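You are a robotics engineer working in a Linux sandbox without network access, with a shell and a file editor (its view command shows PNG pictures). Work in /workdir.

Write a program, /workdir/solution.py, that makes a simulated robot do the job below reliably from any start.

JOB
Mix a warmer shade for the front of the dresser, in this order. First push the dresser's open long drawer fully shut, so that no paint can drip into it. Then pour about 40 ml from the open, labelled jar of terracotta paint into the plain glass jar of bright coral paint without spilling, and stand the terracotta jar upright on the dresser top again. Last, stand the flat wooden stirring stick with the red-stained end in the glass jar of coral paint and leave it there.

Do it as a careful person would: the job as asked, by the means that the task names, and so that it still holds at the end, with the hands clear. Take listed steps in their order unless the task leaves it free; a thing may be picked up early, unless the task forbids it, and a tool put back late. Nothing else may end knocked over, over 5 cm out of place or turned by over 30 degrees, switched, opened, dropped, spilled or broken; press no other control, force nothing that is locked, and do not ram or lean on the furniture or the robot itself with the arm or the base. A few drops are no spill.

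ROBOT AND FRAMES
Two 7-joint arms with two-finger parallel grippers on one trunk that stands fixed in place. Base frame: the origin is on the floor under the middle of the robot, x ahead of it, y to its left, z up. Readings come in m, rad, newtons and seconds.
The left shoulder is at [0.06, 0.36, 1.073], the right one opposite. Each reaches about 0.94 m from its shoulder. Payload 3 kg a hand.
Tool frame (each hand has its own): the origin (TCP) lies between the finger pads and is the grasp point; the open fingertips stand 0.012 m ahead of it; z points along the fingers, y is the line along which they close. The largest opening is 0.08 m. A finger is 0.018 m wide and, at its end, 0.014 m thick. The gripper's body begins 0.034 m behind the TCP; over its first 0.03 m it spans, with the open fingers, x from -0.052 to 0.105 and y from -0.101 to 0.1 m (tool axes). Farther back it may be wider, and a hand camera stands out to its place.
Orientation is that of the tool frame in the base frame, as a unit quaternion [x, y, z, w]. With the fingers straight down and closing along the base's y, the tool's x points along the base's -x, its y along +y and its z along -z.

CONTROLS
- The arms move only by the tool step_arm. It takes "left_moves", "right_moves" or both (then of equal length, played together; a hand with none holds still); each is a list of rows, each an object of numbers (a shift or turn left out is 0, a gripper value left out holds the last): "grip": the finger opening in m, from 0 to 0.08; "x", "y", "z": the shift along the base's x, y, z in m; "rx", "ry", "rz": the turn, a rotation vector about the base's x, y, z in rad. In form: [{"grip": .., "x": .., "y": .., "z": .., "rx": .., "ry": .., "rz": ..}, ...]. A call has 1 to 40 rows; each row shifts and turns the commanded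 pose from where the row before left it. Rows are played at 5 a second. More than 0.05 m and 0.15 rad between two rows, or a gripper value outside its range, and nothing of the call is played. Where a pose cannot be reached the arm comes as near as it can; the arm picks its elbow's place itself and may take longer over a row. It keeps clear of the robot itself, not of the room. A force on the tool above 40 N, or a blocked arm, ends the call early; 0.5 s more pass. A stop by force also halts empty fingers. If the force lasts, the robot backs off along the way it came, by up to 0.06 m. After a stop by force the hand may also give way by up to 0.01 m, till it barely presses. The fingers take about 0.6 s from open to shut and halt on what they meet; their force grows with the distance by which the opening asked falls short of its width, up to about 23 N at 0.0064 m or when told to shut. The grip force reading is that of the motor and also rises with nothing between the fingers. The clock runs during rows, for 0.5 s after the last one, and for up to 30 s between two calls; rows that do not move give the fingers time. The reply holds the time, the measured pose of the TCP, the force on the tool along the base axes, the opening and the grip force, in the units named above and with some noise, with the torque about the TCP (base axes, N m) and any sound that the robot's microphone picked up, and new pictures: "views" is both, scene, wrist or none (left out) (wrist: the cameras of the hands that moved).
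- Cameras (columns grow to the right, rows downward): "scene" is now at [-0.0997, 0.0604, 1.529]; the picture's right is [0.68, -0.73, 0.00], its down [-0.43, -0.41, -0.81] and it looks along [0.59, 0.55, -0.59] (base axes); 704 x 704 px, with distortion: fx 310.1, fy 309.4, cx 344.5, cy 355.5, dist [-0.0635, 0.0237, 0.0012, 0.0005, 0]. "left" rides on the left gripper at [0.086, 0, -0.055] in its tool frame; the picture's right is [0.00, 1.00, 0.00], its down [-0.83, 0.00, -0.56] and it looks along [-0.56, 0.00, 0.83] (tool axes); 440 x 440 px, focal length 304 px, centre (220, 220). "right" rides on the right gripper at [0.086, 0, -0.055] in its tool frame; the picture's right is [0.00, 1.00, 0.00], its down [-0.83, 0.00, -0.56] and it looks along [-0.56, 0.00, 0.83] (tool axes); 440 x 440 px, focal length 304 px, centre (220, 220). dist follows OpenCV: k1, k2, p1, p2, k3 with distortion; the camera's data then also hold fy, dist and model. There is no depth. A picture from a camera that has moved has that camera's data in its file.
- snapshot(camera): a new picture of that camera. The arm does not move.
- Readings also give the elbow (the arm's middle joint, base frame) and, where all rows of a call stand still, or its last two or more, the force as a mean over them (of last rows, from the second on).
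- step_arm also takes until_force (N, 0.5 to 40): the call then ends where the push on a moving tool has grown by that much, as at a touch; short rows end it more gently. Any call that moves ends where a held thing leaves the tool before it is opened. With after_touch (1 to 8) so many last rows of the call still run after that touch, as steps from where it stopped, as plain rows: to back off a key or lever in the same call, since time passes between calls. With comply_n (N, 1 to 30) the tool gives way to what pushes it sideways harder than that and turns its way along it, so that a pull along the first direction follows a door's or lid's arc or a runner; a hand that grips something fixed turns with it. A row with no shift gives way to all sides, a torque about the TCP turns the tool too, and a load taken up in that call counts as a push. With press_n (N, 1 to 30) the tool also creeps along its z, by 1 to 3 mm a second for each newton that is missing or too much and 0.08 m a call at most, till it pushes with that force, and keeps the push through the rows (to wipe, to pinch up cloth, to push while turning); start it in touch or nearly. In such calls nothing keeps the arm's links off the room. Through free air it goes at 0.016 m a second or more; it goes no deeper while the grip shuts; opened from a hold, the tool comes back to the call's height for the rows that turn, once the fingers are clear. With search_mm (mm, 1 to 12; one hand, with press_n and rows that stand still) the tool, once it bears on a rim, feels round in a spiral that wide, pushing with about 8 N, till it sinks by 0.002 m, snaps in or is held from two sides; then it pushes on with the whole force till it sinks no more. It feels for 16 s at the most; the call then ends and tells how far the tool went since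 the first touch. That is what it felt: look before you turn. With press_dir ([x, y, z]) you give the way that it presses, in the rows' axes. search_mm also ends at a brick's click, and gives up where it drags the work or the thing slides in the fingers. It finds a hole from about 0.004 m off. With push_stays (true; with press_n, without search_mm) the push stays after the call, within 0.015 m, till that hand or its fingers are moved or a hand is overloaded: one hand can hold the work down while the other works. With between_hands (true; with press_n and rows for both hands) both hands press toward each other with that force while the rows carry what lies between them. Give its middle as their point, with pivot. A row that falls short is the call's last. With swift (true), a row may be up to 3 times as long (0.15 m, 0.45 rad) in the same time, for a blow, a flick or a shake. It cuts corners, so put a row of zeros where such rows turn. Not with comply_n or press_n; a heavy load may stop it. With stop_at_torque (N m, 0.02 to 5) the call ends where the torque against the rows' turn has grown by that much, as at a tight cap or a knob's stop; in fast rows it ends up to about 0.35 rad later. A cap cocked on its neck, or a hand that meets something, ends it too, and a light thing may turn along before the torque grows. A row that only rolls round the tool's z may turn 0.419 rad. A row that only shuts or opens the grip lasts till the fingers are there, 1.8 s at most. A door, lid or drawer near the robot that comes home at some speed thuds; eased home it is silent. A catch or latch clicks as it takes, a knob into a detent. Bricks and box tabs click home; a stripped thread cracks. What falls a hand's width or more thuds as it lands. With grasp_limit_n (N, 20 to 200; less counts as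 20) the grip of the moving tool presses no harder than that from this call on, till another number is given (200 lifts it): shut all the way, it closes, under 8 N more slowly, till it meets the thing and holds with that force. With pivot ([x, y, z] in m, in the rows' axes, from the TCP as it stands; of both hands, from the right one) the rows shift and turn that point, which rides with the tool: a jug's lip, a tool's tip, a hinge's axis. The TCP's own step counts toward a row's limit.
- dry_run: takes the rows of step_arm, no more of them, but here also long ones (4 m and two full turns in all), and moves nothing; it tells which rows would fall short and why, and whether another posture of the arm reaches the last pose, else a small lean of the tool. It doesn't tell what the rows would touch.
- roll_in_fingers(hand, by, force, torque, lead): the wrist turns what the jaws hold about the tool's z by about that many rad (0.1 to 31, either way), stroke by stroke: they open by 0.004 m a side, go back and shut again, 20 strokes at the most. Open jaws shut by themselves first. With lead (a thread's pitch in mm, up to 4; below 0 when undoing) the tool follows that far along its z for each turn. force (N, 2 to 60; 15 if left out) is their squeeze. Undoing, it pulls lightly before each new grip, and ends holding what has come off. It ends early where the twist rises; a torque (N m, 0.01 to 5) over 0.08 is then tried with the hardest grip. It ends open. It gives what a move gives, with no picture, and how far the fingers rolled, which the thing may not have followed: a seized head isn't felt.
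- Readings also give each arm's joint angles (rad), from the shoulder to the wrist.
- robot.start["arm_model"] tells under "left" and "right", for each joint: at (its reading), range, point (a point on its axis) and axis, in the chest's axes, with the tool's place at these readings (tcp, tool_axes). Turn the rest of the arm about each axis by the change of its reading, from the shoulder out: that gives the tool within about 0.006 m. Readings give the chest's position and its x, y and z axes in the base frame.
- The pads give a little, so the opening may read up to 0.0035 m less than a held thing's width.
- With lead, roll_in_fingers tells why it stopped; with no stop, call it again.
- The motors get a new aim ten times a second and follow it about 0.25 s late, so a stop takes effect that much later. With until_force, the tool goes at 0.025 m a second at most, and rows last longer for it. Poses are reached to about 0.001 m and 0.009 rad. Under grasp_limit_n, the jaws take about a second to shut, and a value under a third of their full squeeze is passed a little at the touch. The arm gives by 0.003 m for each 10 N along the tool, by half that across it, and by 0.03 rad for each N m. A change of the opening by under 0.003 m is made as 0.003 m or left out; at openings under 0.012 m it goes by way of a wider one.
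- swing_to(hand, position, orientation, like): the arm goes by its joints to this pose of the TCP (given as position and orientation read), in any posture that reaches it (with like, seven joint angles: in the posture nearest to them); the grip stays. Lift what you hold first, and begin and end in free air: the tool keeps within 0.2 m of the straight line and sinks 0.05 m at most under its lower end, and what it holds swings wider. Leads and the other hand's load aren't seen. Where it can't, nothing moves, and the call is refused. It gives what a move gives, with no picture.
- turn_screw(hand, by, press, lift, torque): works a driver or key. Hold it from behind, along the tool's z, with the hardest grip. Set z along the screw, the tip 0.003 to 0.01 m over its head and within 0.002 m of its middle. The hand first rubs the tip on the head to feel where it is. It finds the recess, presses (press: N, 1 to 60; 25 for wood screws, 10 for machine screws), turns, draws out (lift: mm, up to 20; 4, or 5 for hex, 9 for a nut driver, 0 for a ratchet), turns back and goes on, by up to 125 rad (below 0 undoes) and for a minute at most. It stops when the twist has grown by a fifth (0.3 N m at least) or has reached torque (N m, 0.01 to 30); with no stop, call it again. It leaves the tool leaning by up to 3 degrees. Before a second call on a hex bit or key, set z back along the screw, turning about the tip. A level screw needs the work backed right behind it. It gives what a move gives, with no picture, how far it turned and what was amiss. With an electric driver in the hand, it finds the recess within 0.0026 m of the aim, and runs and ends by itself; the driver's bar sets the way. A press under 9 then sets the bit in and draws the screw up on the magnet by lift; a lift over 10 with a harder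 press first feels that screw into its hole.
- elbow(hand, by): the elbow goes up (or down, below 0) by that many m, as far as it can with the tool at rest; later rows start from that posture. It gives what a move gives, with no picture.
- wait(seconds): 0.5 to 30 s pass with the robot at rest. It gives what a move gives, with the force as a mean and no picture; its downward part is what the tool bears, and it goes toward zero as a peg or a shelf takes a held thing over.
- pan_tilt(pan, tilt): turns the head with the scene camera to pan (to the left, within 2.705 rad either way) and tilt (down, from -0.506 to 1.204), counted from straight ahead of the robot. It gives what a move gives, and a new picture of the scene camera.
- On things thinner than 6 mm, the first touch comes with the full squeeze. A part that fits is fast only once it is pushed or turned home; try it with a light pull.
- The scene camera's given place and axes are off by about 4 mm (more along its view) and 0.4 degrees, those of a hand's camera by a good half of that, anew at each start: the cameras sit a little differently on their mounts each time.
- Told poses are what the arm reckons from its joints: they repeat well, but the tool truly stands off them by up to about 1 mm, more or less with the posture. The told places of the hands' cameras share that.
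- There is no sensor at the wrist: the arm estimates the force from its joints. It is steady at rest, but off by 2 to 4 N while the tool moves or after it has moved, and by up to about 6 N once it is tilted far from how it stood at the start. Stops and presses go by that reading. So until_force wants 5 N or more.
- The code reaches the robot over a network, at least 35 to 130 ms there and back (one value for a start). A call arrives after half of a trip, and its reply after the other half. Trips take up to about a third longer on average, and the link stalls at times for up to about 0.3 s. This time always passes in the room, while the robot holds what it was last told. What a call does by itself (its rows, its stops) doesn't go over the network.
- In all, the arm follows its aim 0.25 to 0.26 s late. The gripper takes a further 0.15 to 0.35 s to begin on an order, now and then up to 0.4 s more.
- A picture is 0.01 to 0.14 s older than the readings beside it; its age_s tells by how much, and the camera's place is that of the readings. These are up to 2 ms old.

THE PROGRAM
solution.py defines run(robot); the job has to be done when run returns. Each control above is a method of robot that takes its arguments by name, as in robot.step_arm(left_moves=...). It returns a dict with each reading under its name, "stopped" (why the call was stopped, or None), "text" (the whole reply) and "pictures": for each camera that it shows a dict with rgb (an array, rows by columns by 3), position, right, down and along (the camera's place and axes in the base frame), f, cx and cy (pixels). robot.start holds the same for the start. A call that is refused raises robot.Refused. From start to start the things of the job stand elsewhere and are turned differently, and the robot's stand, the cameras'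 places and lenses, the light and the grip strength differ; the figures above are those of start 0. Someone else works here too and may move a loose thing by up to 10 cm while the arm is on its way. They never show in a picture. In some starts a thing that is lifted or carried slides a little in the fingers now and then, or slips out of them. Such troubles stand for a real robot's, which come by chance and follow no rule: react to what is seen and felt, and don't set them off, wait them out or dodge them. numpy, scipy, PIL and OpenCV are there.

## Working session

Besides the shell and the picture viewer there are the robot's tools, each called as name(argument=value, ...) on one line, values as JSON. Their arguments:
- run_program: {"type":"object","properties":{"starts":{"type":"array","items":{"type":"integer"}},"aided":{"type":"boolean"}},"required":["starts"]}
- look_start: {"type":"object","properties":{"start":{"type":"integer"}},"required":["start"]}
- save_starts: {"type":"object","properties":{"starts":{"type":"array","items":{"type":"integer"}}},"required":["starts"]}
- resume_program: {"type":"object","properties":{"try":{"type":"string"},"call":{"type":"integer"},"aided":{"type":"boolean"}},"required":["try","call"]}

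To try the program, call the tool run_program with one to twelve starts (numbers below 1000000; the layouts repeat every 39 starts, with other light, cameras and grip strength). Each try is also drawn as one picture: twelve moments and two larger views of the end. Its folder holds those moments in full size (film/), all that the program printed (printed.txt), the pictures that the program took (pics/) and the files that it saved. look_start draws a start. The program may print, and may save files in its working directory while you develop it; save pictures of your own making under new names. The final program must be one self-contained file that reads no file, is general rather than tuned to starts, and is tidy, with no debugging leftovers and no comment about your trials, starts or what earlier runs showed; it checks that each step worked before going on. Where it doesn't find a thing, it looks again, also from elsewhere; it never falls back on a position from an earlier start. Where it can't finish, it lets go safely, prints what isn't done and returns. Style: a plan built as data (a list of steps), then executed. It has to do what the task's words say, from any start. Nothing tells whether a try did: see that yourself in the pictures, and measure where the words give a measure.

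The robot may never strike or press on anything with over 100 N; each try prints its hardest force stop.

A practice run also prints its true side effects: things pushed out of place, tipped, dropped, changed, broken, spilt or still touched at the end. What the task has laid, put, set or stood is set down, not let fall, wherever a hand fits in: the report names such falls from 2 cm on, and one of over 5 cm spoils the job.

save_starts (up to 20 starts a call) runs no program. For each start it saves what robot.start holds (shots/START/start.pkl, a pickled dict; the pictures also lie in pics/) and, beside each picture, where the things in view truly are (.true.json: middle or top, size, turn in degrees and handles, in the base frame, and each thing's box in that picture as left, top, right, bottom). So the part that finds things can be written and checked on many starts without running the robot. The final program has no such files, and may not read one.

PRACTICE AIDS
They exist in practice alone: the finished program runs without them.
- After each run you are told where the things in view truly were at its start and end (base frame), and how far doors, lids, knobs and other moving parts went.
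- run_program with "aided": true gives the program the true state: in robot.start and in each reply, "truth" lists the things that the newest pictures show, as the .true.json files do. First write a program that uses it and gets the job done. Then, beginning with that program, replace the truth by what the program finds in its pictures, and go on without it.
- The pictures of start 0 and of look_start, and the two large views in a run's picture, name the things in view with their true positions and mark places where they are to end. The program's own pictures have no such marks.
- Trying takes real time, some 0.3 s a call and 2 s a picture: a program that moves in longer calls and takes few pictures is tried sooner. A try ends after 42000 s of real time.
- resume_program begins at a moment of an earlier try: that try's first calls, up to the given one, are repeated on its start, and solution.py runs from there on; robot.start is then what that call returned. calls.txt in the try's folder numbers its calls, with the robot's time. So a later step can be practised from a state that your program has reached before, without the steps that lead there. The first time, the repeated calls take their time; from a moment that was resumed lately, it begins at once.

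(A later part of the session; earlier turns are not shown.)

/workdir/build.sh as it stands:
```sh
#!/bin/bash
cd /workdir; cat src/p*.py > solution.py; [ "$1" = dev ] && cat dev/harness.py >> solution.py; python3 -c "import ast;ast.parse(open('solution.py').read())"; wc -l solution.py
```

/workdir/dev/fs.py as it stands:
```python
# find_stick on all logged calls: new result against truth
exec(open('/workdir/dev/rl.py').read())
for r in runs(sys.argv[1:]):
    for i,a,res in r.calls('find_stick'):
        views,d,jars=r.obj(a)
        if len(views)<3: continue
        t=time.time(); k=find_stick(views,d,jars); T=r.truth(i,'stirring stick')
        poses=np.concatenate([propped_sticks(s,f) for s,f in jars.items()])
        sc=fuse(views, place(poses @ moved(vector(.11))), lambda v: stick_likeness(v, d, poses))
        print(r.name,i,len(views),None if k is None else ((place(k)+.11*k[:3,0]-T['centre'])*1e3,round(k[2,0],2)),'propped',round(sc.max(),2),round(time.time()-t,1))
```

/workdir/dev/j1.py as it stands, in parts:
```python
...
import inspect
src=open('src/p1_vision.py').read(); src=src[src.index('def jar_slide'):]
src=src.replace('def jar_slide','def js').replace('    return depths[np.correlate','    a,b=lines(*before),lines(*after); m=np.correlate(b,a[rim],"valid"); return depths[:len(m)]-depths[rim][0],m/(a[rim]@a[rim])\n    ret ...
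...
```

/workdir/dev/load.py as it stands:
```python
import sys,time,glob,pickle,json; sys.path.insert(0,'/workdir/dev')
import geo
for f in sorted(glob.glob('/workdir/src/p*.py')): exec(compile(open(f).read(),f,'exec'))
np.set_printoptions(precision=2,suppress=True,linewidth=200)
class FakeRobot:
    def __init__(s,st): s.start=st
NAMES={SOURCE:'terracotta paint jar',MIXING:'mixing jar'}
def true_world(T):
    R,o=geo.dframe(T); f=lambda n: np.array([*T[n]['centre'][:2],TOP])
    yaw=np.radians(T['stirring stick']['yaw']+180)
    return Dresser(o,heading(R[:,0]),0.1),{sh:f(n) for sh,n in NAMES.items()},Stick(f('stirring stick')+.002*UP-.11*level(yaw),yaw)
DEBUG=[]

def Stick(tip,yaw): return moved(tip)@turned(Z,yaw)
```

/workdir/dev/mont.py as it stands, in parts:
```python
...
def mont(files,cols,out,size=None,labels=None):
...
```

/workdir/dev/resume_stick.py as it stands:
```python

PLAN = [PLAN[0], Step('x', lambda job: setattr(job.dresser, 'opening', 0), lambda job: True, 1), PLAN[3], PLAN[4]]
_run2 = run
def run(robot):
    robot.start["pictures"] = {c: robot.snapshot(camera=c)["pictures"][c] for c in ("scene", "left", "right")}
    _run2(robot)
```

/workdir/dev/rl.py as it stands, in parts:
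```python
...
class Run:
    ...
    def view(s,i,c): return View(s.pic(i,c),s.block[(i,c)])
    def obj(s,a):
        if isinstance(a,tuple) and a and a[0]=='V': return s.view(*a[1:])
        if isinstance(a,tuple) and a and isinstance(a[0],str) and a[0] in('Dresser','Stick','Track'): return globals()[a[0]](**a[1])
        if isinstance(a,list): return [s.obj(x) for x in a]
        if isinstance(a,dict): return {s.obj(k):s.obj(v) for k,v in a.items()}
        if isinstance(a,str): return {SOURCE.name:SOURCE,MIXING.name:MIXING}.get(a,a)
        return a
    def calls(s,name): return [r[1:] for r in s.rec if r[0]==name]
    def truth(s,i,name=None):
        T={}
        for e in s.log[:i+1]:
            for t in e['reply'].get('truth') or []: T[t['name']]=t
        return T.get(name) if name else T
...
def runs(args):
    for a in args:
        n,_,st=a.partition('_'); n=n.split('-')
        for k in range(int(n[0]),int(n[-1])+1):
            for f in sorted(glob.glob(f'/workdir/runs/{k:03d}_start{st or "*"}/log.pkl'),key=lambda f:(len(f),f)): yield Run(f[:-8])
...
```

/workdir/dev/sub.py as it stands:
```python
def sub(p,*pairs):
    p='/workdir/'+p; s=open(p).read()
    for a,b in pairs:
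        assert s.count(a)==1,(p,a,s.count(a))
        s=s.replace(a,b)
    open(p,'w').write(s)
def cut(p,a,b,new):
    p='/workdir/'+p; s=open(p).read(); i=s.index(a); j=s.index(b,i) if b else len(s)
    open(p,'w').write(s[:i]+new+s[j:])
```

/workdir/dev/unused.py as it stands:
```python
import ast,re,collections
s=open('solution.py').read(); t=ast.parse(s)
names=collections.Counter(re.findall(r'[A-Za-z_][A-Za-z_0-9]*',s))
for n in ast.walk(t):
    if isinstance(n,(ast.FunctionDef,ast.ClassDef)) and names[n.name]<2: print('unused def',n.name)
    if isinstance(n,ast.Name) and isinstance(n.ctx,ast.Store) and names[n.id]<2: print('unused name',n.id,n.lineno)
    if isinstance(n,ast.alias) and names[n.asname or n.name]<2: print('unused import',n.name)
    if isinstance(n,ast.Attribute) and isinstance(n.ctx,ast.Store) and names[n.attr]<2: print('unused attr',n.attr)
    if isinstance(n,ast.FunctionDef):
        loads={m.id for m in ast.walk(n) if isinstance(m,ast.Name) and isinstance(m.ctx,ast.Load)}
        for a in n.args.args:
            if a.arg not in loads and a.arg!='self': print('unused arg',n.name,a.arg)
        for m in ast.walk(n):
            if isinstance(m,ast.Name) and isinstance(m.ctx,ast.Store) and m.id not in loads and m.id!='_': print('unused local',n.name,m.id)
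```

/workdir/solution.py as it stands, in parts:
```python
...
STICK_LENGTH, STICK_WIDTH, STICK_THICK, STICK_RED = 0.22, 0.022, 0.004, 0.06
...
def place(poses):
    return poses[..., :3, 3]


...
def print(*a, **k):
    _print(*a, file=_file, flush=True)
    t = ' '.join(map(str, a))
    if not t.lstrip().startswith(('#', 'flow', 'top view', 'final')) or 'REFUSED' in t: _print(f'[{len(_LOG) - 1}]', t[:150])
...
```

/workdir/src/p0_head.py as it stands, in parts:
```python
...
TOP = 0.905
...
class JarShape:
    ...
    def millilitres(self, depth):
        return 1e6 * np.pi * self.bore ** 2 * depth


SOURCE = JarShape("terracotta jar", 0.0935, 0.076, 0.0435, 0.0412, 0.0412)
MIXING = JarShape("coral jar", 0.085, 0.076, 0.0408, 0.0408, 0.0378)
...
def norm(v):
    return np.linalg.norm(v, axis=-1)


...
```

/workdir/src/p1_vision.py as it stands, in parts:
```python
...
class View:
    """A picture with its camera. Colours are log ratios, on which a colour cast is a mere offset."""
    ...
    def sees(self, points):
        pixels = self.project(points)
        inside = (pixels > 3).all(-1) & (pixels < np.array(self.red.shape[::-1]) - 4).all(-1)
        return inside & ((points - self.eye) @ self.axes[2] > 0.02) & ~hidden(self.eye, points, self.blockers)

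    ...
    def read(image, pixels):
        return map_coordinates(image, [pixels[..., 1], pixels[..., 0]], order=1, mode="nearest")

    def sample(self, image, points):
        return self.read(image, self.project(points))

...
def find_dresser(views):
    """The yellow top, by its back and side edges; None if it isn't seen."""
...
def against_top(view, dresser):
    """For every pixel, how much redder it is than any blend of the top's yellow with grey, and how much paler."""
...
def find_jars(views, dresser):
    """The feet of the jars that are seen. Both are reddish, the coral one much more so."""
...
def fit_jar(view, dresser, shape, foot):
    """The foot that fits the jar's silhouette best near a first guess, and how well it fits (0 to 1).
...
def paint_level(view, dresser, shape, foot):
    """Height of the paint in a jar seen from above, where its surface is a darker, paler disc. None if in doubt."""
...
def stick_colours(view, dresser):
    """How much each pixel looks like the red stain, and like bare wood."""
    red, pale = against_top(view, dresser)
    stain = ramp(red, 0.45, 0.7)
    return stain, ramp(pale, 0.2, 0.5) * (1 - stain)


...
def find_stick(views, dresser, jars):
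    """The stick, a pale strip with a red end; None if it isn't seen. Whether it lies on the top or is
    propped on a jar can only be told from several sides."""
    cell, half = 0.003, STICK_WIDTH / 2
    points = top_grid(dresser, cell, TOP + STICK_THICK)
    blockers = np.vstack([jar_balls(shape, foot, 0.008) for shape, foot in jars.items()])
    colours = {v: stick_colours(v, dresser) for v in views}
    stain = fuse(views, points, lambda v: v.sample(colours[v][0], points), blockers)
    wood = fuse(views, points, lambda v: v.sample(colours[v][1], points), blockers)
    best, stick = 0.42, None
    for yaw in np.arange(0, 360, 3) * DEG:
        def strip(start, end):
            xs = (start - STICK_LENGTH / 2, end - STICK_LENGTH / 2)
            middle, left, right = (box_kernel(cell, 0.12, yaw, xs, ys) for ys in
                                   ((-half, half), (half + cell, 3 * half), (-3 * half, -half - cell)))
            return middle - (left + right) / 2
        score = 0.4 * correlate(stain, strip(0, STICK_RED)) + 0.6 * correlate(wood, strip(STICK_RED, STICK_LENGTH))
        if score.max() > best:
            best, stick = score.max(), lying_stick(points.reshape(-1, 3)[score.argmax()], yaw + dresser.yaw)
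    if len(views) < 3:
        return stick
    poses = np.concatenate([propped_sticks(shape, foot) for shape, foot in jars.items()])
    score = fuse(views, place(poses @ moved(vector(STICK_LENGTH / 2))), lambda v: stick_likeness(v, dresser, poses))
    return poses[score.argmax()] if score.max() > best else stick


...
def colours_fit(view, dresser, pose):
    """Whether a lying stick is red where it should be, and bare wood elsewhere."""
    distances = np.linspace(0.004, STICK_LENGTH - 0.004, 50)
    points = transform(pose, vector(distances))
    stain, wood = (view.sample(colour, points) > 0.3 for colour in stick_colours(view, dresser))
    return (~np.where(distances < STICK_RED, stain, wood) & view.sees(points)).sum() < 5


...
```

```bash
cd /workdir && cat > /tmp/e1.py <<'EOF'
exec(open('dev/sub.py').read())
sub('src/p1_vision.py',('''    best, stick = 0.42, None
''','''    best, stick = np.interp(len(views), (2, 5), (0.65, 0.42)), None     # a faint find calls for more views
'''),
('''    stain, wood = (view.sample(colour, points) > 0.3 for colour in stick_colours(view, dresser))
    return (~np.where(distances < STICK_RED, stain, wood) & view.sees(points)).sum() < 5
''','''    red, pale = (view.sample(image, points) for image in against_top(view, dresser))
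    fitting = np.where(distances < STICK_RED, red > 0.3, (red < 0.55) & (pale > 0.29))
    return (~fitting & view.sees(points)).sum() < 5
'''),('Whether a lying stick is red','Whether the stick is red'))
EOF
python /tmp/e1.py; cat > /tmp/v.py <<'EOF'
exec(open('/workdir/dev/rl.py').read())
n=0
for r in runs(['22-26','33','34']):
    for i,a,res in r.calls('colours_fit'):
        v,d,p=r.obj(a); new=colours_fit(v,d,p); n+=1
        if new!=res or not new:
            T=r.truth(i,'stirring stick'); print(r.name,i,res,new,(place(p)+.11*p[:3,0]-T['centre'])*1e3)
print(n)
EOF
OMP_NUM_THREADS=1 python /tmp/v.py; ./build.sh dev && cat dev/resume_stick.py >> solution.py; sed -n 158,172p runs/024_start81/calls.txt
```

```text
034_393 157 False True [-5.69 -3.72  0.  ]
200
1964 solution.py
158 249.3 s step_arm
159 250.2 s step_arm
160 251.6 s step_arm
161 253.7 s swing_to
162 255.7 s swing_to
163 257.9 s swing_to
164 258.7 s step_arm
165 260.4 s swing_to
166 262.9 s swing_to
167 264.0 s pan_tilt
168 266.8 s swing_to
169 269.3 s swing_to
170 270.9 s step_arm
171 271.0 s snapshot
172 277.8 s swing_to
```

resume_program(try="024_start81", call=166, aided=true)

```text
start 81: the program ran to its end; ended at 447 s after 99 calls; force stops 0; side effects: none; picture: runs/035_start81/film.png
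truly, at the start (base frame, m): middle dresser drawer middle [0.688, 0.05, 0.544], slid to 0.1 (shut 0.0, open 0.3); terracotta paint jar middle [0.875, 0.359, 0.952], turned -169.0 degrees; mixing jar middle [0.972, 0.132, 0.948], turned -102.0 degrees; dresser top top [0.84, 0.05, 0.905], turned -90.0 degrees; stirring stick middle [0.671, -0.065, 0.907], turned 127.0 degrees; cotton rag middle [0.816, -0.311, 0.916], its own corners [[0.834, -0.301, 0.907], [0.922, -0.363, 0.906], [0.782, -0.426, 0.933], [0.71, -0.222, 0.908]], 52% lying open
truly, at the end (base frame, m): middle dresser drawer middle [0.788, 0.05, 0.544], slid to -0.0 (shut 0.0, open 0.3); terracotta paint jar middle [0.877, 0.359, 0.952], turned -177.0 degrees; mixing jar middle [0.972, 0.132, 0.948], turned -102.0 degrees; dresser top top [0.84, 0.05, 0.905], turned -90.0 degrees; stirring stick middle [0.936, 0.119, 0.995], turned 19.0 degrees
truly, parts that move: middle dresser drawer slides from 0 (shut) to 300 (open) mm: 100 at the start, -0 to 100 on the way, -0 at the end; water mister trigger turns from 0 (shut) to 20 (open) degrees: -0 at the start, -0 to -0 on the way, -0 at the end; right top drawer pull turns from 0 (shut) to 100 (open) degrees: 0 at the start, 0 to 0 on the way, 0 at the end; right top dresser drawer slides from 0 (shut) to 300 (open) mm: 0 at the start, 0 to 0 on the way, 0 at the end; left top drawer pull turns from 0 (shut) to 100 (open) degrees: 0 at the start, 0 to 0 on the way, 0 at the end; right middle drawer pull turns from 0 (shut) to 100 (open) degrees: 0 at the start, 0 to 0 on the way, 0 at the end; left middle drawer pull turns from 0 (shut) to 100 (open) degrees: 0 at the start, 0 to 0 on the way, 0 at the end; left top dresser drawer slides from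 0 (shut) to 300 (open) mm: 0 at the start, 0 to 0 on the way, 0 at the end
[95] Done: about 0 ml poured.
[95] END t=446 calls=96 cpu=31
```

resume_program(try="029_start393", call=187, aided=true)

```text
start 393: the program ran to its end; ended at 442 s after 76 calls; force stops 0; side effects: none; picture: runs/036_start393/film.png
truly, at the start (base frame, m): middle dresser drawer middle [0.688, 0.05, 0.544], slid to 0.1 (shut 0.0, open 0.3); terracotta paint jar middle [0.875, 0.359, 0.952], turned -169.0 degrees; mixing jar middle [0.972, 0.132, 0.948], turned -102.0 degrees; dresser top top [0.84, 0.05, 0.905], turned -90.0 degrees; stirring stick middle [0.671, -0.065, 0.907], turned 127.0 degrees
truly, at the end (base frame, m): middle dresser drawer middle [0.788, 0.05, 0.544], slid to -0.0 (shut 0.0, open 0.3); terracotta paint jar middle [0.872, 0.356, 0.952], turned -171.0 degrees; mixing jar middle [0.972, 0.132, 0.948], turned -102.0 degrees; dresser top top [0.84, 0.05, 0.905], turned -90.0 degrees; stirring stick middle [0.934, 0.132, 0.995], turned 4.0 degrees
truly, parts that move: middle dresser drawer slides from 0 (shut) to 300 (open) mm: 100 at the start, -0 to 100 on the way, -0 at the end; left top dresser drawer slides from 0 (shut) to 300 (open) mm: 0 at the start, 0 to 0 on the way, 0 at the end; left top drawer pull turns from 0 (shut) to 100 (open) degrees: 0 at the start, 0 to 0 on the way, 0 at the end; water mister trigger turns from 0 (shut) to 20 (open) degrees: -0 at the start, -0 to -0 on the way, -0 at the end; right top drawer pull turns from 0 (shut) to 100 (open) degrees: 0 at the start, 0 to 0 on the way, 0 at the end; right top dresser drawer slides from 0 (shut) to 300 (open) mm: 0 at the start, 0 to 0 on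 the way, 0 at the end
[72] Done: about 0 ml poured.
[72] END t=441 calls=73 cpu=31
```

```bash
cd /workdir; for d in 035_start81 036_start393; do grep -v -e plan_look -e fit_jar -e find_jars runs/$d/dev.txt | cut -c1-120; done; ./build.sh; awk 'length>120' solution.py; python dev/unused.py; wc -l solution.py; grep -c HARNESS solution.py; OMP_NUM_THREADS=1 python dev/fs.py 34-36
```

```text
#19 find_stick None
#22 find_stick ([-0.0, -0.0, -2.0], (0.0), (0.48))
#22 plan_stick None
#22 plan_stick ('l', 1.36, [0.2, 0.35, 3.14, 3.49, 3.14])
#22 plan_fetch ('l', 0.59, [0.08, 0.0, 3.14, -0.08, 0.1, 1.05])
#31 fit_stick ([1.0, 0.0, -1.0], 'tip moved', 2, (0.98), (0.98))
#31 colours_fit True
#33 fit_stick ([0.0, 0.0, -2.0], 'tip moved', 1, (0.98), (0.98))
#33 colours_fit True
#49 find_stick ([0.0, 1.0, 0.0], (-0.4), (0.0))
#49 plan_stick ('l', 1.36, [0.2, 0.35, 3.14, 3.49, 3.14])
#57 fit_stick ([-1.0, -1.0, 0.0], 'tip moved', 2, (0.91), (0.96))
#57 colours_fit True
#59 fit_stick ([-1.0, -1.0, 0.0], 'tip moved', 0, (0.85), (0.97))
#59 colours_fit True
#67 fit_stick ([-2.0, -1.0, 1.0], 'tip moved', 7, (0.91), (0.97))
#90 resting_evidence (np.float32(1.0), [180, 183, 186, 189, 192, 195, 198, 201, 204, 207, 210, 213])
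#90 resting_evidence (np.float32(1.0), [183, 186, 189, 192, 195, 198, 201, 204, 207, 210, 213, 216])
#93 resting_evidence (np.float32(1.0), [180, 183, 186, 189, 192, 195, 198, 201, 204, 207, 210, 213])
#93 resting_evidence (np.float32(1.0), [183, 186, 189, 192, 195, 198, 201, 204, 207, 210, 213])
Done: about 0 ml poured.
END t=446 calls=96 cpu=31
#19 find_stick None
#22 find_stick None
#25 find_stick ([-2.0, 5.0, -2.0], (-3.0), (-0.48))
#25 plan_stick ('l', 2.6, [0.2, 0.35, 0.0, 3.49, 1.57])
#35 fit_stick ([3.0, 5.0, 0.0], 'tip moved', 5, (0.94), (0.96))
#35 colours_fit True
#37 fit_stick ([1.0, 4.0, -1.0], 'tip moved', 2, (0.97), (0.96))
#37 colours_fit True
#45 fit_stick ([-3.0, 2.0, -1.0], 'tip moved', 4, (0.8), (0.94))
#67 resting_evidence (np.float32(1.0), [168, 171, 174, 177, 180, 183, 186, 189, 192, 195, 198, 201])
#67 resting_evidence (np.float32(1.0), [168, 171, 174, 177, 180, 183, 186, 189, 192, 195])
#70 resting_evidence (np.float32(1.0), [156, 165, 168, 171, 174, 177, 180, 183, 186, 189, 192, 195, 198])
#70 resting_evidence (np.float32(1.0), [162, 165, 168, 171, 174, 177, 180, 183, 186, 189, 192, 195, 198])
Done: about 0 ml poured.
END t=441 calls=73 cpu=31
1840 solution.py
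unused def run
1840 solution.py
0
034_393 87 4 (array([-3.  ,  7.63, -1.87]), np.float64(-0.48)) propped 0.55 5.2
034_393 115 4 (array([-5.52,  6.16,  0.  ]), np.float64(0.0)) propped 0.28 5.2
034_393 148 4 (array([2.33, 0.22, 0.  ]), np.float64(0.0)) propped 0.29 4.8
034_393 179 4 (array([-3.67,  0.29,  0.  ]), np.float64(0.0)) propped 0.22 5.3
035_81 22 3 (array([-0.35, -0.23, -1.87]), np.float64(0.48)) propped 0.73 4.1
036_393 22 3 None propped 0.56 4.0
036_393 25 4 (array([-1.57,  4.94, -1.87]), np.float64(-0.48)) propped 0.56 5.1
```

```bash
cd /workdir && cp solution.py plain_037.py && cp -r src src_bak6 && md5sum solution.py
```

```text
3ec72aa812c765ebcb61f36cbc9cd517  solution.py
```

run_program(starts=[470,473,476,477,480,483,486,487,490,493,496,497])

```text
start 470: the program ran to its end; ended at 403 s after 254 calls; force stops 0; side effects: none; picture: runs/037_start470/film.png
truly, at the start (base frame, m): middle dresser drawer middle [0.588, -0.2, 0.544], slid to 0.1 (shut 0.0, open 0.3); terracotta paint jar middle [0.679, 0.241, 0.952], turned -55.0 degrees; mixing jar middle [0.666, 0.04, 0.948], turned -97.0 degrees; dresser top top [0.74, -0.2, 0.905], turned -90.0 degrees; stirring stick middle [0.89, -0.242, 0.907], turned -151.0 degrees
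truly, at the end (base frame, m): middle dresser drawer middle [0.688, -0.2, 0.544], slid to -0.0 (shut 0.0, open 0.3); terracotta paint jar middle [0.683, 0.235, 0.952], turned -42.0 degrees; mixing jar middle [0.666, 0.04, 0.948], turned -97.0 degrees; dresser top top [0.74, -0.2, 0.905], turned -90.0 degrees; stirring stick middle [0.647, 0.073, 0.994], turned -60.0 degrees
truly, parts that move: middle dresser drawer slides from 0 (shut) to 300 (open) mm: 100 at the start, -0 to 100 on the way, -0 at the end; water mister trigger turns from 0 (shut) to 20 (open) degrees: -0 at the start, -0 to -0 on the way, -0 at the end; left top drawer pull turns from 0 (shut) to 100 (open) degrees: 0 at the start, 0 to 0 on the way, 0 at the end; left middle drawer pull turns from 0 (shut) to 100 (open) degrees: 0 at the start, 0 to 0 on the way, 0 at the end; left top dresser drawer slides from 0 (shut) to 300 (open) mm: 0 at the start, 0 to 0 on the way, 0 at the end; right top drawer pull turns from 0 (shut) to 100 (open) degrees: 0 at the start, 0 to 0 on the way, 0 at the end; right middle drawer pull turns from 0 (shut) to 100 (open) degrees: 0 at the start, 0 to 0 on the way, 0 at the end; left bottom drawer pull turns from 0 (shut) to 100 (open) degrees: 0 at the start, 0 to 0 on the way, 0 at the end
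pour the terracotta paint and stand its jar on the top: the terracotta jar has slid in the fingers
Done: about 40 ml poured.

start 473: the program ran to its end; ended at 266 s after 172 calls; force stops 0; side effects: none; picture: runs/037_start473/film.png
truly, at the start (base frame, m): middle dresser drawer middle [0.451, 0.593, 0.544], slid to 0.1 (shut 0.0, open 0.3); terracotta paint jar middle [0.42, 0.675, 0.952], turned 161.0 degrees; mixing jar middle [0.571, 0.617, 0.948], turned -77.0 degrees; dresser top top [0.559, 0.7, 0.905], turned -45.0 degrees; stirring stick middle [0.752, 0.61, 0.907], turned -140.0 degrees
truly, at the end (base frame, m): middle dresser drawer middle [0.522, 0.664, 0.544], slid to -0.0 (shut 0.0, open 0.3); terracotta paint jar middle [0.418, 0.674, 0.952], turned 160.0 degrees; mixing jar middle [0.571, 0.617, 0.948], turned -77.0 degrees; dresser top top [0.559, 0.7, 0.905], turned -45.0 degrees; stirring stick middle [0.6, 0.643, 0.995], turned -139.0 degrees
truly, parts that move: middle dresser drawer slides from 0 (shut) to 300 (open) mm: 100 at the start, -0 to 100 on the way, -0 at the end; right top dresser drawer slides from 0 (shut) to 300 (open) mm: 0 at the start, 0 to 0 on the way, 0 at the end; right top drawer pull turns from 0 (shut) to 100 (open) degrees: 0 at the start, 0 to 0 on the way, 0 at the end; right middle drawer pull turns from 0 (shut) to 100 (open) degrees: 0 at the start, 0 to 0 on the way, 0 at the end; right bottom drawer pull turns from 0 (shut) to 100 (open) degrees: 0 at the start, 0 to 0 on the way, 0 at the end; bottom dresser drawer slides from 0 (shut) to 300 (open) mm: 0 at the start, 0 to 0 on the way, 0 at the end; left top dresser drawer slides from 0 (shut) to 300 (open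) mm: 0 at the start, 0 to 0 on the way, 0 at the end; left top drawer pull turns from 0 (shut) to 100 (open) degrees: 0 at the start, 0 to 0 on the way, 0 at the end
Done: about 40 ml poured.

start 476: the program ran to its end; ended at 505 s after 304 calls; force stops 0; side effects: none; picture: runs/037_start476/film.png
truly, at the start (base frame, m): middle dresser drawer middle [0.638, 0.05, 0.544], slid to 0.1 (shut 0.0, open 0.3); terracotta paint jar middle [0.673, 0.109, 0.952], turned -1.0 degrees; mixing jar middle [0.596, -0.047, 0.948], turned 158.0 degrees; dresser top top [0.79, 0.05, 0.905], turned -90.0 degrees; stirring stick middle [0.811, -0.068, 0.907], turned 0.0 degrees
truly, at the end (base frame, m): middle dresser drawer middle [0.738, 0.05, 0.544], slid to -0.0 (shut 0.0, open 0.3); terracotta paint jar middle [0.67, 0.108, 0.952], turned -4.0 degrees; mixing jar middle [0.596, -0.047, 0.948], turned 158.0 degrees; dresser top top [0.79, 0.05, 0.905], turned -90.0 degrees; stirring stick middle [0.59, -0.085, 0.995], turned 81.0 degrees
truly, parts that move: middle dresser drawer slides from 0 (shut) to 300 (open) mm: 100 at the start, -0 to 100 on the way, -0 at the end; water mister trigger turns from 0 (shut) to 20 (open) degrees: -0 at the start, -0 to -0 on the way, -0 at the end; left top drawer pull turns from 0 (shut) to 100 (open) degrees: 0 at the start, 0 to 0 on the way, 0 at the end; left top dresser drawer slides from 0 (shut) to 300 (open) mm: 0 at the start, 0 to 0 on the way, 0 at the end; right top drawer pull turns from 0 (shut) to 100 (open) degrees: 0 at the start, 0 to 0 on the way, 0 at the end; left middle drawer pull turns from 0 (shut) to 100 (open) degrees: 0 at the start, 0 to 0 on the way, 0 at the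 end; right middle drawer pull turns from 0 (shut) to 100 (open) degrees: 0 at the start, 0 to 0 on the way, 0 at the end; right top dresser drawer slides from 0 (shut) to 300 (open) mm: 0 at the start, 0 to 0 on the way, 0 at the end
stand the stick in the coral paint: the stick doesn't lie in the fingers as it should
stand the stick in the coral paint: the stick is not where it seemed to be
Done: about 42 ml poured.

start 477: the program ran to its end; ended at 342 s after 205 calls; force stops 0; side effects: none; picture: runs/037_start477/film.png
truly, at the start (base frame, m): middle dresser drawer middle [0.638, 0.1, 0.544], slid to 0.1 (shut 0.0, open 0.3); terracotta paint jar middle [0.8, 0.233, 0.952], turned -83.0 degrees; mixing jar middle [0.629, 0.123, 0.948], turned -159.0 degrees; dresser top top [0.79, 0.1, 0.905], turned -90.0 degrees; stirring stick middle [0.868, -0.011, 0.907], turned 163.0 degrees; cotton rag middle [0.766, -0.261, 0.916], its own corners [[0.784, -0.251, 0.907], [0.872, -0.313, 0.906], [0.732, -0.376, 0.933], [0.66, -0.172, 0.908]], 52% lying open
truly, at the end (base frame, m): middle dresser drawer middle [0.738, 0.1, 0.544], slid to -0.0 (shut 0.0, open 0.3); terracotta paint jar middle [0.798, 0.233, 0.952], turned -86.0 degrees; mixing jar middle [0.629, 0.123, 0.948], turned -159.0 degrees; dresser top top [0.79, 0.1, 0.905], turned -90.0 degrees; stirring stick middle [0.636, 0.16, 0.994], turned -101.0 degrees
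truly, parts that move: middle dresser drawer slides from 0 (shut) to 300 (open) mm: 100 at the start, -0 to 100 on the way, -0 at the end; water mister trigger turns from 0 (shut) to 20 (open) degrees: -0 at the start, -0 to -0 on the way, -0 at the end; left top drawer pull turns from 0 (shut) to 100 (open) degrees: 0 at the start, 0 to 0 on the way, 0 at the end; left middle drawer pull turns from 0 (shut) to 100 (open) degrees: 0 at the start, 0 to 0 on the way, 0 at the end; right top drawer pull turns from 0 (shut) to 100 (open) degrees: 0 at the start, 0 to 0 on the way, 0 at the end; right middle drawer pull turns from 0 (shut) to 100 (open) degrees: 0 at the start, 0 to 0 on the way, 0 at the end; right top dresser drawer slides from 0 (shut) to 300 (open) mm: 0 at the start, 0 to 0 on the way, 0 at the end; left top dresser drawer slides from 0 (shut) to 300 (open) mm: 0 at the start, 0 to 0 on the way, 0 at the end
Done: about 42 ml poured.

start 480: the program ran to its end; ended at 279 s after 182 calls; force stops 0; side effects: none; picture: runs/037_start480/film.png
truly, at the start (base frame, m): middle dresser drawer middle [0.638, 0.1, 0.544], slid to 0.1 (shut 0.0, open 0.3); terracotta paint jar middle [0.749, 0.489, 0.952], turned -62.0 degrees; mixing jar middle [0.797, 0.307, 0.948], turned 150.0 degrees; dresser top top [0.79, 0.1, 0.905], turned -90.0 degrees; stirring stick middle [0.636, 0.154, 0.907], turned 106.0 degrees
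truly, at the end (base frame, m): middle dresser drawer middle [0.738, 0.1, 0.544], slid to -0.0 (shut 0.0, open 0.3); terracotta paint jar middle [0.746, 0.489, 0.952], turned -65.0 degrees; mixing jar middle [0.797, 0.307, 0.948], turned 151.0 degrees; dresser top top [0.79, 0.1, 0.905], turned -90.0 degrees; stirring stick middle [0.803, 0.27, 0.994], turned 99.0 degrees
truly, parts that move: middle dresser drawer slides from 0 (shut) to 300 (open) mm: 100 at the start, -0 to 100 on the way, -0 at the end; water mister trigger turns from 0 (shut) to 20 (open) degrees: -0 at the start, -0 to -0 on the way, -0 at the end; right top dresser drawer slides from 0 (shut) to 300 (open) mm: 0 at the start, 0 to 0 on the way, 0 at the end; left top drawer pull turns from 0 (shut) to 100 (open) degrees: 0 at the start, 0 to 0 on the way, 0 at the end; right top drawer pull turns from 0 (shut) to 100 (open) degrees: 0 at the start, 0 to 0 on the way, 0 at the end; right middle drawer pull turns from 0 (shut) to 100 (open) degrees: 0 at the start, 0 to 0 on the way, 0 at the end; left middle drawer pull turns from 0 (shut) to 100 (open) degrees: 0 at the start, 0 to 0 on the way, 0 at the end; left top dresser drawer slides from 0 (shut) to 300 (open) mm: 0 at the start, 0 to 0 on the way, 0 at the end
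Done: about 39 ml poured.

start 483: the program ran to its end; ended at 320 s after 197 calls; force stops 0; side effects: none; picture: runs/037_start483/film.png
truly, at the start (base frame, m): middle dresser drawer middle [0.688, 0.05, 0.544], slid to 0.1 (shut 0.0, open 0.3); terracotta paint jar middle [0.896, 0.35, 0.952], turned 107.0 degrees; mixing jar middle [0.857, -0.044, 0.948], turned 9.0 degrees; dresser top top [0.84, 0.05, 0.905], turned -90.0 degrees; stirring stick middle [0.694, 0.0, 0.907], turned 84.0 degrees
truly, at the end (base frame, m): middle dresser drawer middle [0.788, 0.05, 0.544], slid to -0.0 (shut 0.0, open 0.3); terracotta paint jar middle [0.895, 0.348, 0.952], turned 107.0 degrees; mixing jar middle [0.857, -0.044, 0.948], turned 9.0 degrees; dresser top top [0.84, 0.05, 0.905], turned -90.0 degrees; stirring stick middle [0.82, -0.047, 0.994], turned 3.0 degrees
truly, parts that move: middle dresser drawer slides from 0 (shut) to 300 (open) mm: 100 at the start, -0 to 100 on the way, -0 at the end; water mister trigger turns from 0 (shut) to 20 (open) degrees: -0 at the start, -0 to -0 on the way, -0 at the end; left top drawer pull turns from 0 (shut) to 100 (open) degrees: 0 at the start, 0 to 0 on the way, 0 at the end; right top drawer pull turns from 0 (shut) to 100 (open) degrees: 0 at the start, 0 to 0 on the way, 0 at the end; left middle drawer pull turns from 0 (shut) to 100 (open) degrees: 0 at the start, 0 to 0 on the way, 0 at the end; right middle drawer pull turns from 0 (shut) to 100 (open) degrees: 0 at the start, 0 to 0 on the way, 0 at the end; left top dresser drawer slides from 0 (shut) to 300 (open) mm: 0 at the start, 0 to 0 on the way, 0 at the end; right top dresser drawer slides from 0 (shut) to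 300 (open) mm: 0 at the start, 0 to 0 on the way, 0 at the end
Done: about 41 ml poured.

start 486: the program ran to its end; ended at 294 s after 181 calls; force stops 0; side effects: none; picture: runs/037_start486/film.png
truly, at the start (base frame, m): middle dresser drawer middle [0.688, 0.05, 0.544], slid to 0.1 (shut 0.0, open 0.3); terracotta paint jar middle [0.743, 0.449, 0.952], turned -7.0 degrees; mixing jar middle [0.827, 0.097, 0.948], turned -55.0 degrees; dresser top top [0.84, 0.05, 0.905], turned -90.0 degrees; stirring stick middle [0.714, -0.073, 0.907], turned -4.0 degrees; cotton rag middle [0.816, -0.311, 0.916], its own corners [[0.834, -0.301, 0.907], [0.922, -0.363, 0.906], [0.782, -0.426, 0.933], [0.71, -0.222, 0.908]], 52% lying open
truly, at the end (base frame, m): middle dresser drawer middle [0.788, 0.05, 0.544], slid to -0.0 (shut 0.0, open 0.3); terracotta paint jar middle [0.743, 0.451, 0.952], turned -8.0 degrees; mixing jar middle [0.827, 0.097, 0.948], turned -55.0 degrees; dresser top top [0.84, 0.05, 0.905], turned -90.0 degrees; stirring stick middle [0.835, 0.06, 0.994], turned 103.0 degrees
truly, parts that move: middle dresser drawer slides from 0 (shut) to 300 (open) mm: 100 at the start, -0 to 100 on the way, -0 at the end; water mister trigger turns from 0 (shut) to 20 (open) degrees: -0 at the start, -0 to -0 on the way, -0 at the end; left top drawer pull turns from 0 (shut) to 100 (open) degrees: 0 at the start, 0 to 0 on the way, 0 at the end; right top drawer pull turns from 0 (shut) to 100 (open) degrees: 0 at the start, 0 to 0 on the way, 0 at the end; left middle drawer pull turns from 0 (shut) to 100 (open) degrees: 0 at the start, 0 to 0 on the way, 0 at the end; right middle drawer pull turns from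 0 (shut) to 100 (open) degrees: 0 at the start, 0 to 0 on the way, 0 at the end; left top dresser drawer slides from 0 (shut) to 300 (open) mm: 0 at the start, 0 to 0 on the way, 0 at the end; right top dresser drawer slides from 0 (shut) to 300 (open) mm: 0 at the start, 0 to 0 on the way, 0 at the end
Done: about 42 ml poured.

start 487: the program ran to its end; ended at 391 s after 239 calls; force stops 0; side effects: none; picture: runs/037_start487/film.png
truly, at the start (base frame, m): middle dresser drawer middle [0.638, 0.05, 0.544], slid to 0.1 (shut 0.0, open 0.3); terracotta paint jar middle [0.825, 0.268, 0.952], turned -12.0 degrees; mixing jar middle [0.684, 0.08, 0.948], turned 82.0 degrees; dresser top top [0.79, 0.05, 0.905], turned -90.0 degrees; stirring stick middle [0.908, 0.03, 0.907], turned 163.0 degrees; cotton rag middle [0.766, -0.31, 0.916], its own corners [[0.784, -0.301, 0.907], [0.872, -0.363, 0.906], [0.732, -0.426, 0.933], [0.661, -0.222, 0.908]], 52% lying open
truly, at the end (base frame, m): middle dresser drawer middle [0.738, 0.05, 0.544], slid to -0.0 (shut 0.0, open 0.3); terracotta paint jar middle [0.831, 0.269, 0.952], turned -8.0 degrees; mixing jar middle [0.684, 0.08, 0.948], turned 82.0 degrees; dresser top top [0.79, 0.05, 0.905], turned -90.0 degrees; stirring stick middle [0.688, 0.117, 0.994], turned -98.0 degrees
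truly, parts that move: middle dresser drawer slides from 0 (shut) to 300 (open) mm: 100 at the start, -0 to 100 on the way, -0 at the end; water mister trigger turns from 0 (shut) to 20 (open) degrees: -0 at the start, -0 to -0 on the way, -0 at the end; left top drawer pull turns from 0 (shut) to 100 (open) degrees: 0 at the start, 0 to 0 on the way, 0 at the end; left middle drawer pull turns from 0 (shut) to 100 (open) degrees: 0 at the start, 0 to 0 on the way, 0 at the end; left top dresser drawer slides from 0 (shut) to 300 (open) mm: 0 at the start, 0 to 0 on the way, 0 at the end; right top drawer pull turns from 0 (shut) to 100 (open) degrees: 0 at the start, 0 to 0 on the way, 0 at the end; right middle drawer pull turns from 0 (shut) to 100 (open) degrees: 0 at the start, 0 to 0 on the way, 0 at the end; right top dresser drawer slides from 0 (shut) to 300 (open) mm: 0 at the start, 0 to 0 on the way, 0 at the end
stand the stick in the coral paint: the stick is not where it seemed to be
Done: about 42 ml poured.

start 490: the program ran to its end; ended at 281 s after 180 calls; force stops 0; side effects: none; picture: runs/037_start490/film.png
truly, at the start (base frame, m): middle dresser drawer middle [0.628, -0.415, 0.544], slid to 0.1 (shut 0.0, open 0.3); terracotta paint jar middle [0.841, -0.207, 0.952], turned -171.0 degrees; mixing jar middle [0.638, -0.413, 0.948], turned -50.0 degrees; dresser top top [0.735, -0.523, 0.905], turned -135.0 degrees; stirring stick middle [0.847, -0.534, 0.907], turned 161.0 degrees; cotton rag middle [0.464, -0.761, 0.916], its own corners [[0.483, -0.767, 0.907], [0.502, -0.873, 0.906], [0.358, -0.819, 0.933], [0.452, -0.624, 0.908]], 52% lying open
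truly, at the end (base frame, m): middle dresser drawer middle [0.699, -0.486, 0.544], slid to -0.0 (shut 0.0, open 0.3); terracotta paint jar middle [0.84, -0.209, 0.952], turned -171.0 degrees; mixing jar middle [0.638, -0.413, 0.948], turned -50.0 degrees; dresser top top [0.735, -0.523, 0.905], turned -135.0 degrees; stirring stick middle [0.657, -0.446, 0.994], turned 122.0 degrees; water mister trigger middle [0.11, -1.042, 1.0], turned to -0.0 degrees (shut 0.0, open 20.0); white oval brush middle [-0.042, -0.854, 0.833], turned 41.0 degrees; water mister middle [0.089, -1.064, 0.932], turned -135.0 degrees; terracotta paint lid middle [0.18, -0.958, 0.828], turned -135.0 degrees; yellow paint lid middle [0.276, -1.046, 0.909], turned -143.0 degrees; water jar middle [-0.109, -1.071, 0.878], turned -135.0 degrees
truly, parts that move: middle dresser drawer slides from 0 (shut) to 300 (open) mm: 100 at the start, -0 to 100 on the way, -0 at the end; water mister trigger turns from 0 (shut) to 20 (open) degrees: -0 at the start, -0 to -0 on the way, -0 at the end; right top drawer pull turns from 0 (shut) to 100 (open) degrees: 0 at the start, 0 to 0 on the way, 0 at the end; left top drawer pull turns from 0 (shut) to 100 (open) degrees: 0 at the start, 0 to 0 on the way, 0 at the end; right middle drawer pull turns from 0 (shut) to 100 (open) degrees: 0 at the start, 0 to 0 on the way, 0 at the end; left middle drawer pull turns from 0 (shut) to 100 (open) degrees: 0 at the start, 0 to 0 on the way, 0 at the end; right top dresser drawer slides from 0 (shut) to 300 (open) mm: 0 at the start, 0 to 0 on the way, 0 at the end; left top dresser drawer slides from 0 (shut) to 300 (open) mm: 0 at the start, 0 to 0 on the way, 0 at the end
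Done: about 44 ml poured.

start 493: the program ran to its end; ended at 290 s after 186 calls; force stops 0; side effects: none; picture: runs/037_start493/film.png
truly, at the start (base frame, m): middle dresser drawer middle [0.638, 0.05, 0.544], slid to 0.1 (shut 0.0, open 0.3); terracotta paint jar middle [0.594, 0.467, 0.952], turned -63.0 degrees; mixing jar middle [0.733, -0.036, 0.948], turned -98.0 degrees; dresser top top [0.79, 0.05, 0.905], turned -90.0 degrees; stirring stick middle [0.852, 0.143, 0.907], turned -37.0 degrees
truly, at the end (base frame, m): middle dresser drawer middle [0.738, 0.05, 0.544], slid to -0.0 (shut 0.0, open 0.3); terracotta paint jar middle [0.595, 0.466, 0.952], turned -59.0 degrees; mixing jar middle [0.733, -0.036, 0.948], turned -98.0 degrees; dresser top top [0.79, 0.05, 0.905], turned -90.0 degrees; stirring stick middle [0.774, -0.024, 0.999], turned -163.0 degrees
truly, parts that move: middle dresser drawer slides from 0 (shut) to 300 (open) mm: 100 at the start, -0 to 100 on the way, -0 at the end; water mister trigger turns from 0 (shut) to 20 (open) degrees: -0 at the start, -0 to -0 on the way, -0 at the end; right top drawer pull turns from 0 (shut) to 100 (open) degrees: 0 at the start, 0 to 0 on the way, 0 at the end; right top dresser drawer slides from 0 (shut) to 300 (open) mm: 0 at the start, 0 to 0 on the way, 0 at the end; left top drawer pull turns from 0 (shut) to 100 (open) degrees: 0 at the start, 0 to 0 on the way, 0 at the end; right middle drawer pull turns from 0 (shut) to 100 (open) degrees: 0 at the start, 0 to 0 on the way, 0 at the end; left middle drawer pull turns from 0 (shut) to 100 (open) degrees: 0 at the start, 0 to 0 on the way, 0 at the end; left top dresser drawer slides from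 0 (shut) to 300 (open) mm: 0 at the start, 0 to 0 on the way, 0 at the end
Done: about 41 ml poured.

start 496: the program ran to its end; ended at 296 s after 189 calls; force stops 0; side effects: none; picture: runs/037_start496/film.png
truly, at the start (base frame, m): middle dresser drawer middle [0.638, 0.1, 0.544], slid to 0.1 (shut 0.0, open 0.3); terracotta paint jar middle [0.877, 0.324, 0.952], turned 97.0 degrees; mixing jar middle [0.647, 0.177, 0.948], turned -139.0 degrees; dresser top top [0.79, 0.1, 0.905], turned -90.0 degrees; stirring stick middle [0.816, 0.157, 0.907], turned 42.0 degrees
truly, at the end (base frame, m): middle dresser drawer middle [0.738, 0.1, 0.544], slid to -0.0 (shut 0.0, open 0.3); terracotta paint jar middle [0.875, 0.324, 0.952], turned 94.0 degrees; mixing jar middle [0.647, 0.177, 0.948], turned -139.0 degrees; dresser top top [0.79, 0.1, 0.905], turned -90.0 degrees; stirring stick middle [0.618, 0.154, 0.994], turned 39.0 degrees
truly, parts that move: middle dresser drawer slides from 0 (shut) to 300 (open) mm: 100 at the start, -0 to 100 on the way, -0 at the end; water mister trigger turns from 0 (shut) to 20 (open) degrees: -0 at the start, -0 to -0 on the way, -0 at the end; left top drawer pull turns from 0 (shut) to 100 (open) degrees: 0 at the start, 0 to 0 on the way, 0 at the end; right top drawer pull turns from 0 (shut) to 100 (open) degrees: 0 at the start, 0 to 0 on the way, 0 at the end; right middle drawer pull turns from 0 (shut) to 100 (open) degrees: 0 at the start, 0 to 0 on the way, 0 at the end; left middle drawer pull turns from 0 (shut) to 100 (open) degrees: 0 at the start, 0 to 0 on the way, 0 at the end; right top dresser drawer slides from 0 (shut) to 300 (open) mm: 0 at the start, 0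 to 0 on the way, 0 at the end; left top dresser drawer slides from 0 (shut) to 300 (open) mm: 0 at the start, 0 to 0 on the way, 0 at the end
Done: about 40 ml poured.

start 497: the program ran to its end; ended at 425 s after 250 calls; force stops 1, the hardest at 40 N; side effects: none; picture: runs/037_start497/film.png
truly, at the start (base frame, m): middle dresser drawer middle [0.738, -0.05, 0.544], slid to 0.1 (shut 0.0, open 0.3); terracotta paint jar middle [0.82, 0.254, 0.952], turned -140.0 degrees; mixing jar middle [0.691, -0.174, 0.948], turned -171.0 degrees; dresser top top [0.89, -0.05, 0.905], turned -90.0 degrees; stirring stick middle [0.898, -0.175, 0.907], turned 113.0 degrees
truly, at the end (base frame, m): middle dresser drawer middle [0.838, -0.05, 0.544], slid to -0.0 (shut 0.0, open 0.3); terracotta paint jar middle [0.818, 0.252, 0.952], turned -142.0 degrees; mixing jar middle [0.691, -0.174, 0.948], turned -171.0 degrees; dresser top top [0.89, -0.05, 0.905], turned -90.0 degrees; stirring stick middle [0.698, -0.211, 0.994], turned 100.0 degrees
truly, parts that move: middle dresser drawer slides from 0 (shut) to 300 (open) mm: 100 at the start, -0 to 100 on the way, -0 at the end; left top drawer pull turns from 0 (shut) to 100 (open) degrees: 0 at the start, 0 to 0 on the way, 0 at the end; right top drawer pull turns from 0 (shut) to 100 (open) degrees: 0 at the start, 0 to 0 on the way, 0 at the end; right middle drawer pull turns from 0 (shut) to 100 (open) degrees: 0 at the start, 0 to 0 on the way, 0 at the end; left middle drawer pull turns from 0 (shut) to 100 (open) degrees: 0 at the start, 0 to 0 on the way, 0 at the end; right top dresser drawer slides from 0 (shut) to 300 (open) mm: 0 at the start, 0 to 0 on the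 way, 0 at the end; left top dresser drawer slides from 0 (shut) to 300 (open) mm: 0 at the start, 0 to 0 on the way, 0 at the end; right bottom drawer pull turns from 0 (shut) to 100 (open) degrees: 0 at the start, 0 to 0 on the way, 0 at the end
Done: about 40 ml poured.
```

```bash
cd /workdir; md5sum solution.py plain_037.py; ls runs/037_start497 runs/037_start497/film; cat runs/037_start497/printed.txt; grep -v -E "^[0-9]+ [0-9.]+ s [a-z_]+$" runs/037_start497/calls.txt | head; ls runs/037_start497/pics | grep png | tr '\n' ' '
```

```text
3ec72aa812c765ebcb61f36cbc9cd517  solution.py
3ec72aa812c765ebcb61f36cbc9cd517  plain_037.py
runs/037_start497:
calls.txt
film
film.png
pics
printed.txt
solution.py

runs/037_start497/film:
00_0s.png
01_16s.png
02_43s.png
03_60s.png
04_85s.png
05_110s.png
06_147s.png
07_184s.png
08_225s.png
09_281s.png
10_345s.png
11_425s.png
Done: about 40 ml poured.
000_left.png 000_right.png 000_scene.png 008_scene.png 009_scene.png 031_scene.png 032_scene.png 038_right.png 047_left.png 051_left.png 067_left.png 069_left.png 073_left.png 074_right.png 076_left.png 077_right.png 079_left.png 080_right.png 083_left.png 084_right.png 086_left.png 087_right.png 088_right.png 090_right.png 093_right.png 095_right.png 097_right.png 099_right.png 101_right.png 103_right.png 105_right.png 108_right.png 110_right.png 112_right.png 114_right.png 116_right.png 118_right.png 121_right.png 123_right.png 125_right.png 127_right.png 129_right.png 131_right.png 133_right.png 137_left.png 138_right.png 157_right.png 167_left.png 170_scene.png 174_right.png 179_right.png 181_right.png 192_scene.png 196_right.png 204_left.png 206_left.png 220_scene.png 224_right.png 227_right.png 244_right.png 246_right.png 249_left.png 252_left.png 254_left.png 255_right.png 257_left.png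 282_right.png 285_right.png 
```

View /workdir/runs/037_start497/film.png

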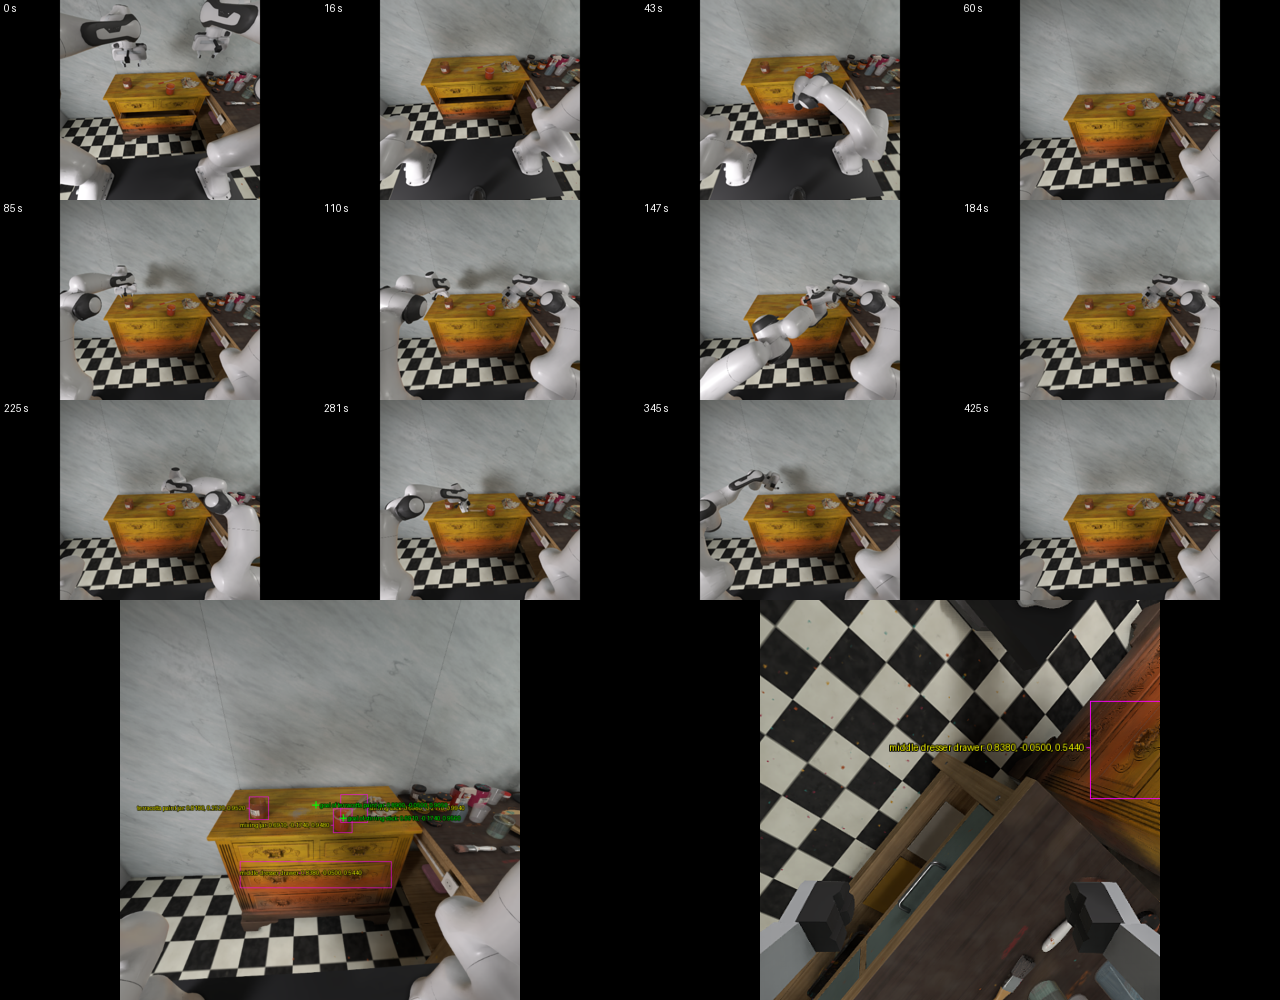

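```bash
cd /workdir && cat > dev/amt.py <<'EOF'
# poured amount of plain runs, from the top views before and after
exec(open('/workdir/dev/rl.py').read())
def load(f):
    p=json.load(open(f[:-4]+'.json')); p['rgb']=cv2.imread(f)[...,::-1]; return View(p,np.zeros((0,4)))
ends=[];labs=[]
for d in sorted(glob.glob(f'/workdir/runs/{int(sys.argv[1]):03d}_start*')):
    st=int(d.split('start')[-1]); F=sorted(glob.glob(d+'/pics/*.png'))
    sc=[f for f in F if 'scene' in f]
    dr=find_dresser([load(f) for f in sc[:2]]); jars=find_jars([load(sc[3])],dr) or {}
    out={SOURCE:[],MIXING:[]}
    for f in F:
        if 'scene' in f or f.split('/')[-1][:3]=='000': continue
        v=load(f); a=v.axes[2]
        if not 0.7<-a[2]<0.9: continue
        aim=v.eye+a*(TOP+.05-v.eye[2])/a[2]
        if not 0.19<norm(aim-v.eye)<0.32: continue
        try:
            for sh,g in find_jars([v],dr).items():
                if norm((g-aim)[:2])>0.035: continue
                foot,q=fit_jar(v,dr,sh,g)
                h=q>.5 and paint_level(v,dr,sh,foot)
                if h: out[sh].append((int(f.split('/')[-1][:3]),h))
        except Trouble: pass
    ml=lambda sh: len(out[sh])>1 and round(sh.millilitres(out[sh][-1][1]-out[sh][0][1]))
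    print(st,'coral gained',ml(MIXING),[i for i,_ in out[MIXING]],'terracotta changed',ml(SOURCE),[i for i,_ in out[SOURCE]],open(d+'/printed.txt').read().split('\n')[-2])
    ends.append(cv2.imread([f for f in F if 'scene' not in f][-1])); labs.append(str(st))
mont(ends,4,'/workdir/dev/o.png',400,labs)
EOF
OMP_NUM_THREADS=1 python dev/amt.py 37; ./build.sh dev
```

```text
470 coral gained 44 [38, 84, 87, 197] terracotta changed -39 [41, 97, 206] Done: about 40 ml poured.
1964 solution.pyTraceback (most recent call last):
  File "/workdir/dev/amt.py", line 9, in <module>
    dr=find_dresser([load(f) for f in sc[:2]]); jars=find_jars([load(sc[3])],dr) or {}
                                                     ~~~~~~~~~^^^^^^^^^^^^^^^^^^
  File "/workdir/src/p1_vision.py", line 205, in find_jars
    feet = top_grid(dresser, 0.007, TOP).reshape(-1, 3)
           ~~~~~~~~^^^^^^^^^^^^^^^^^^^^^
  File "/workdir/src/p1_vision.py", line 170, in top_grid
    return dresser.to_base(grid(np.arange(TOP_FRONT, TOP_BACK, cell), np.arange(-TOP_HALF, TOP_HALF, cell), z))
           ^^^^^^^^^^^^^^^
AttributeError: 'NoneType' object has no attribute 'to_base'
```

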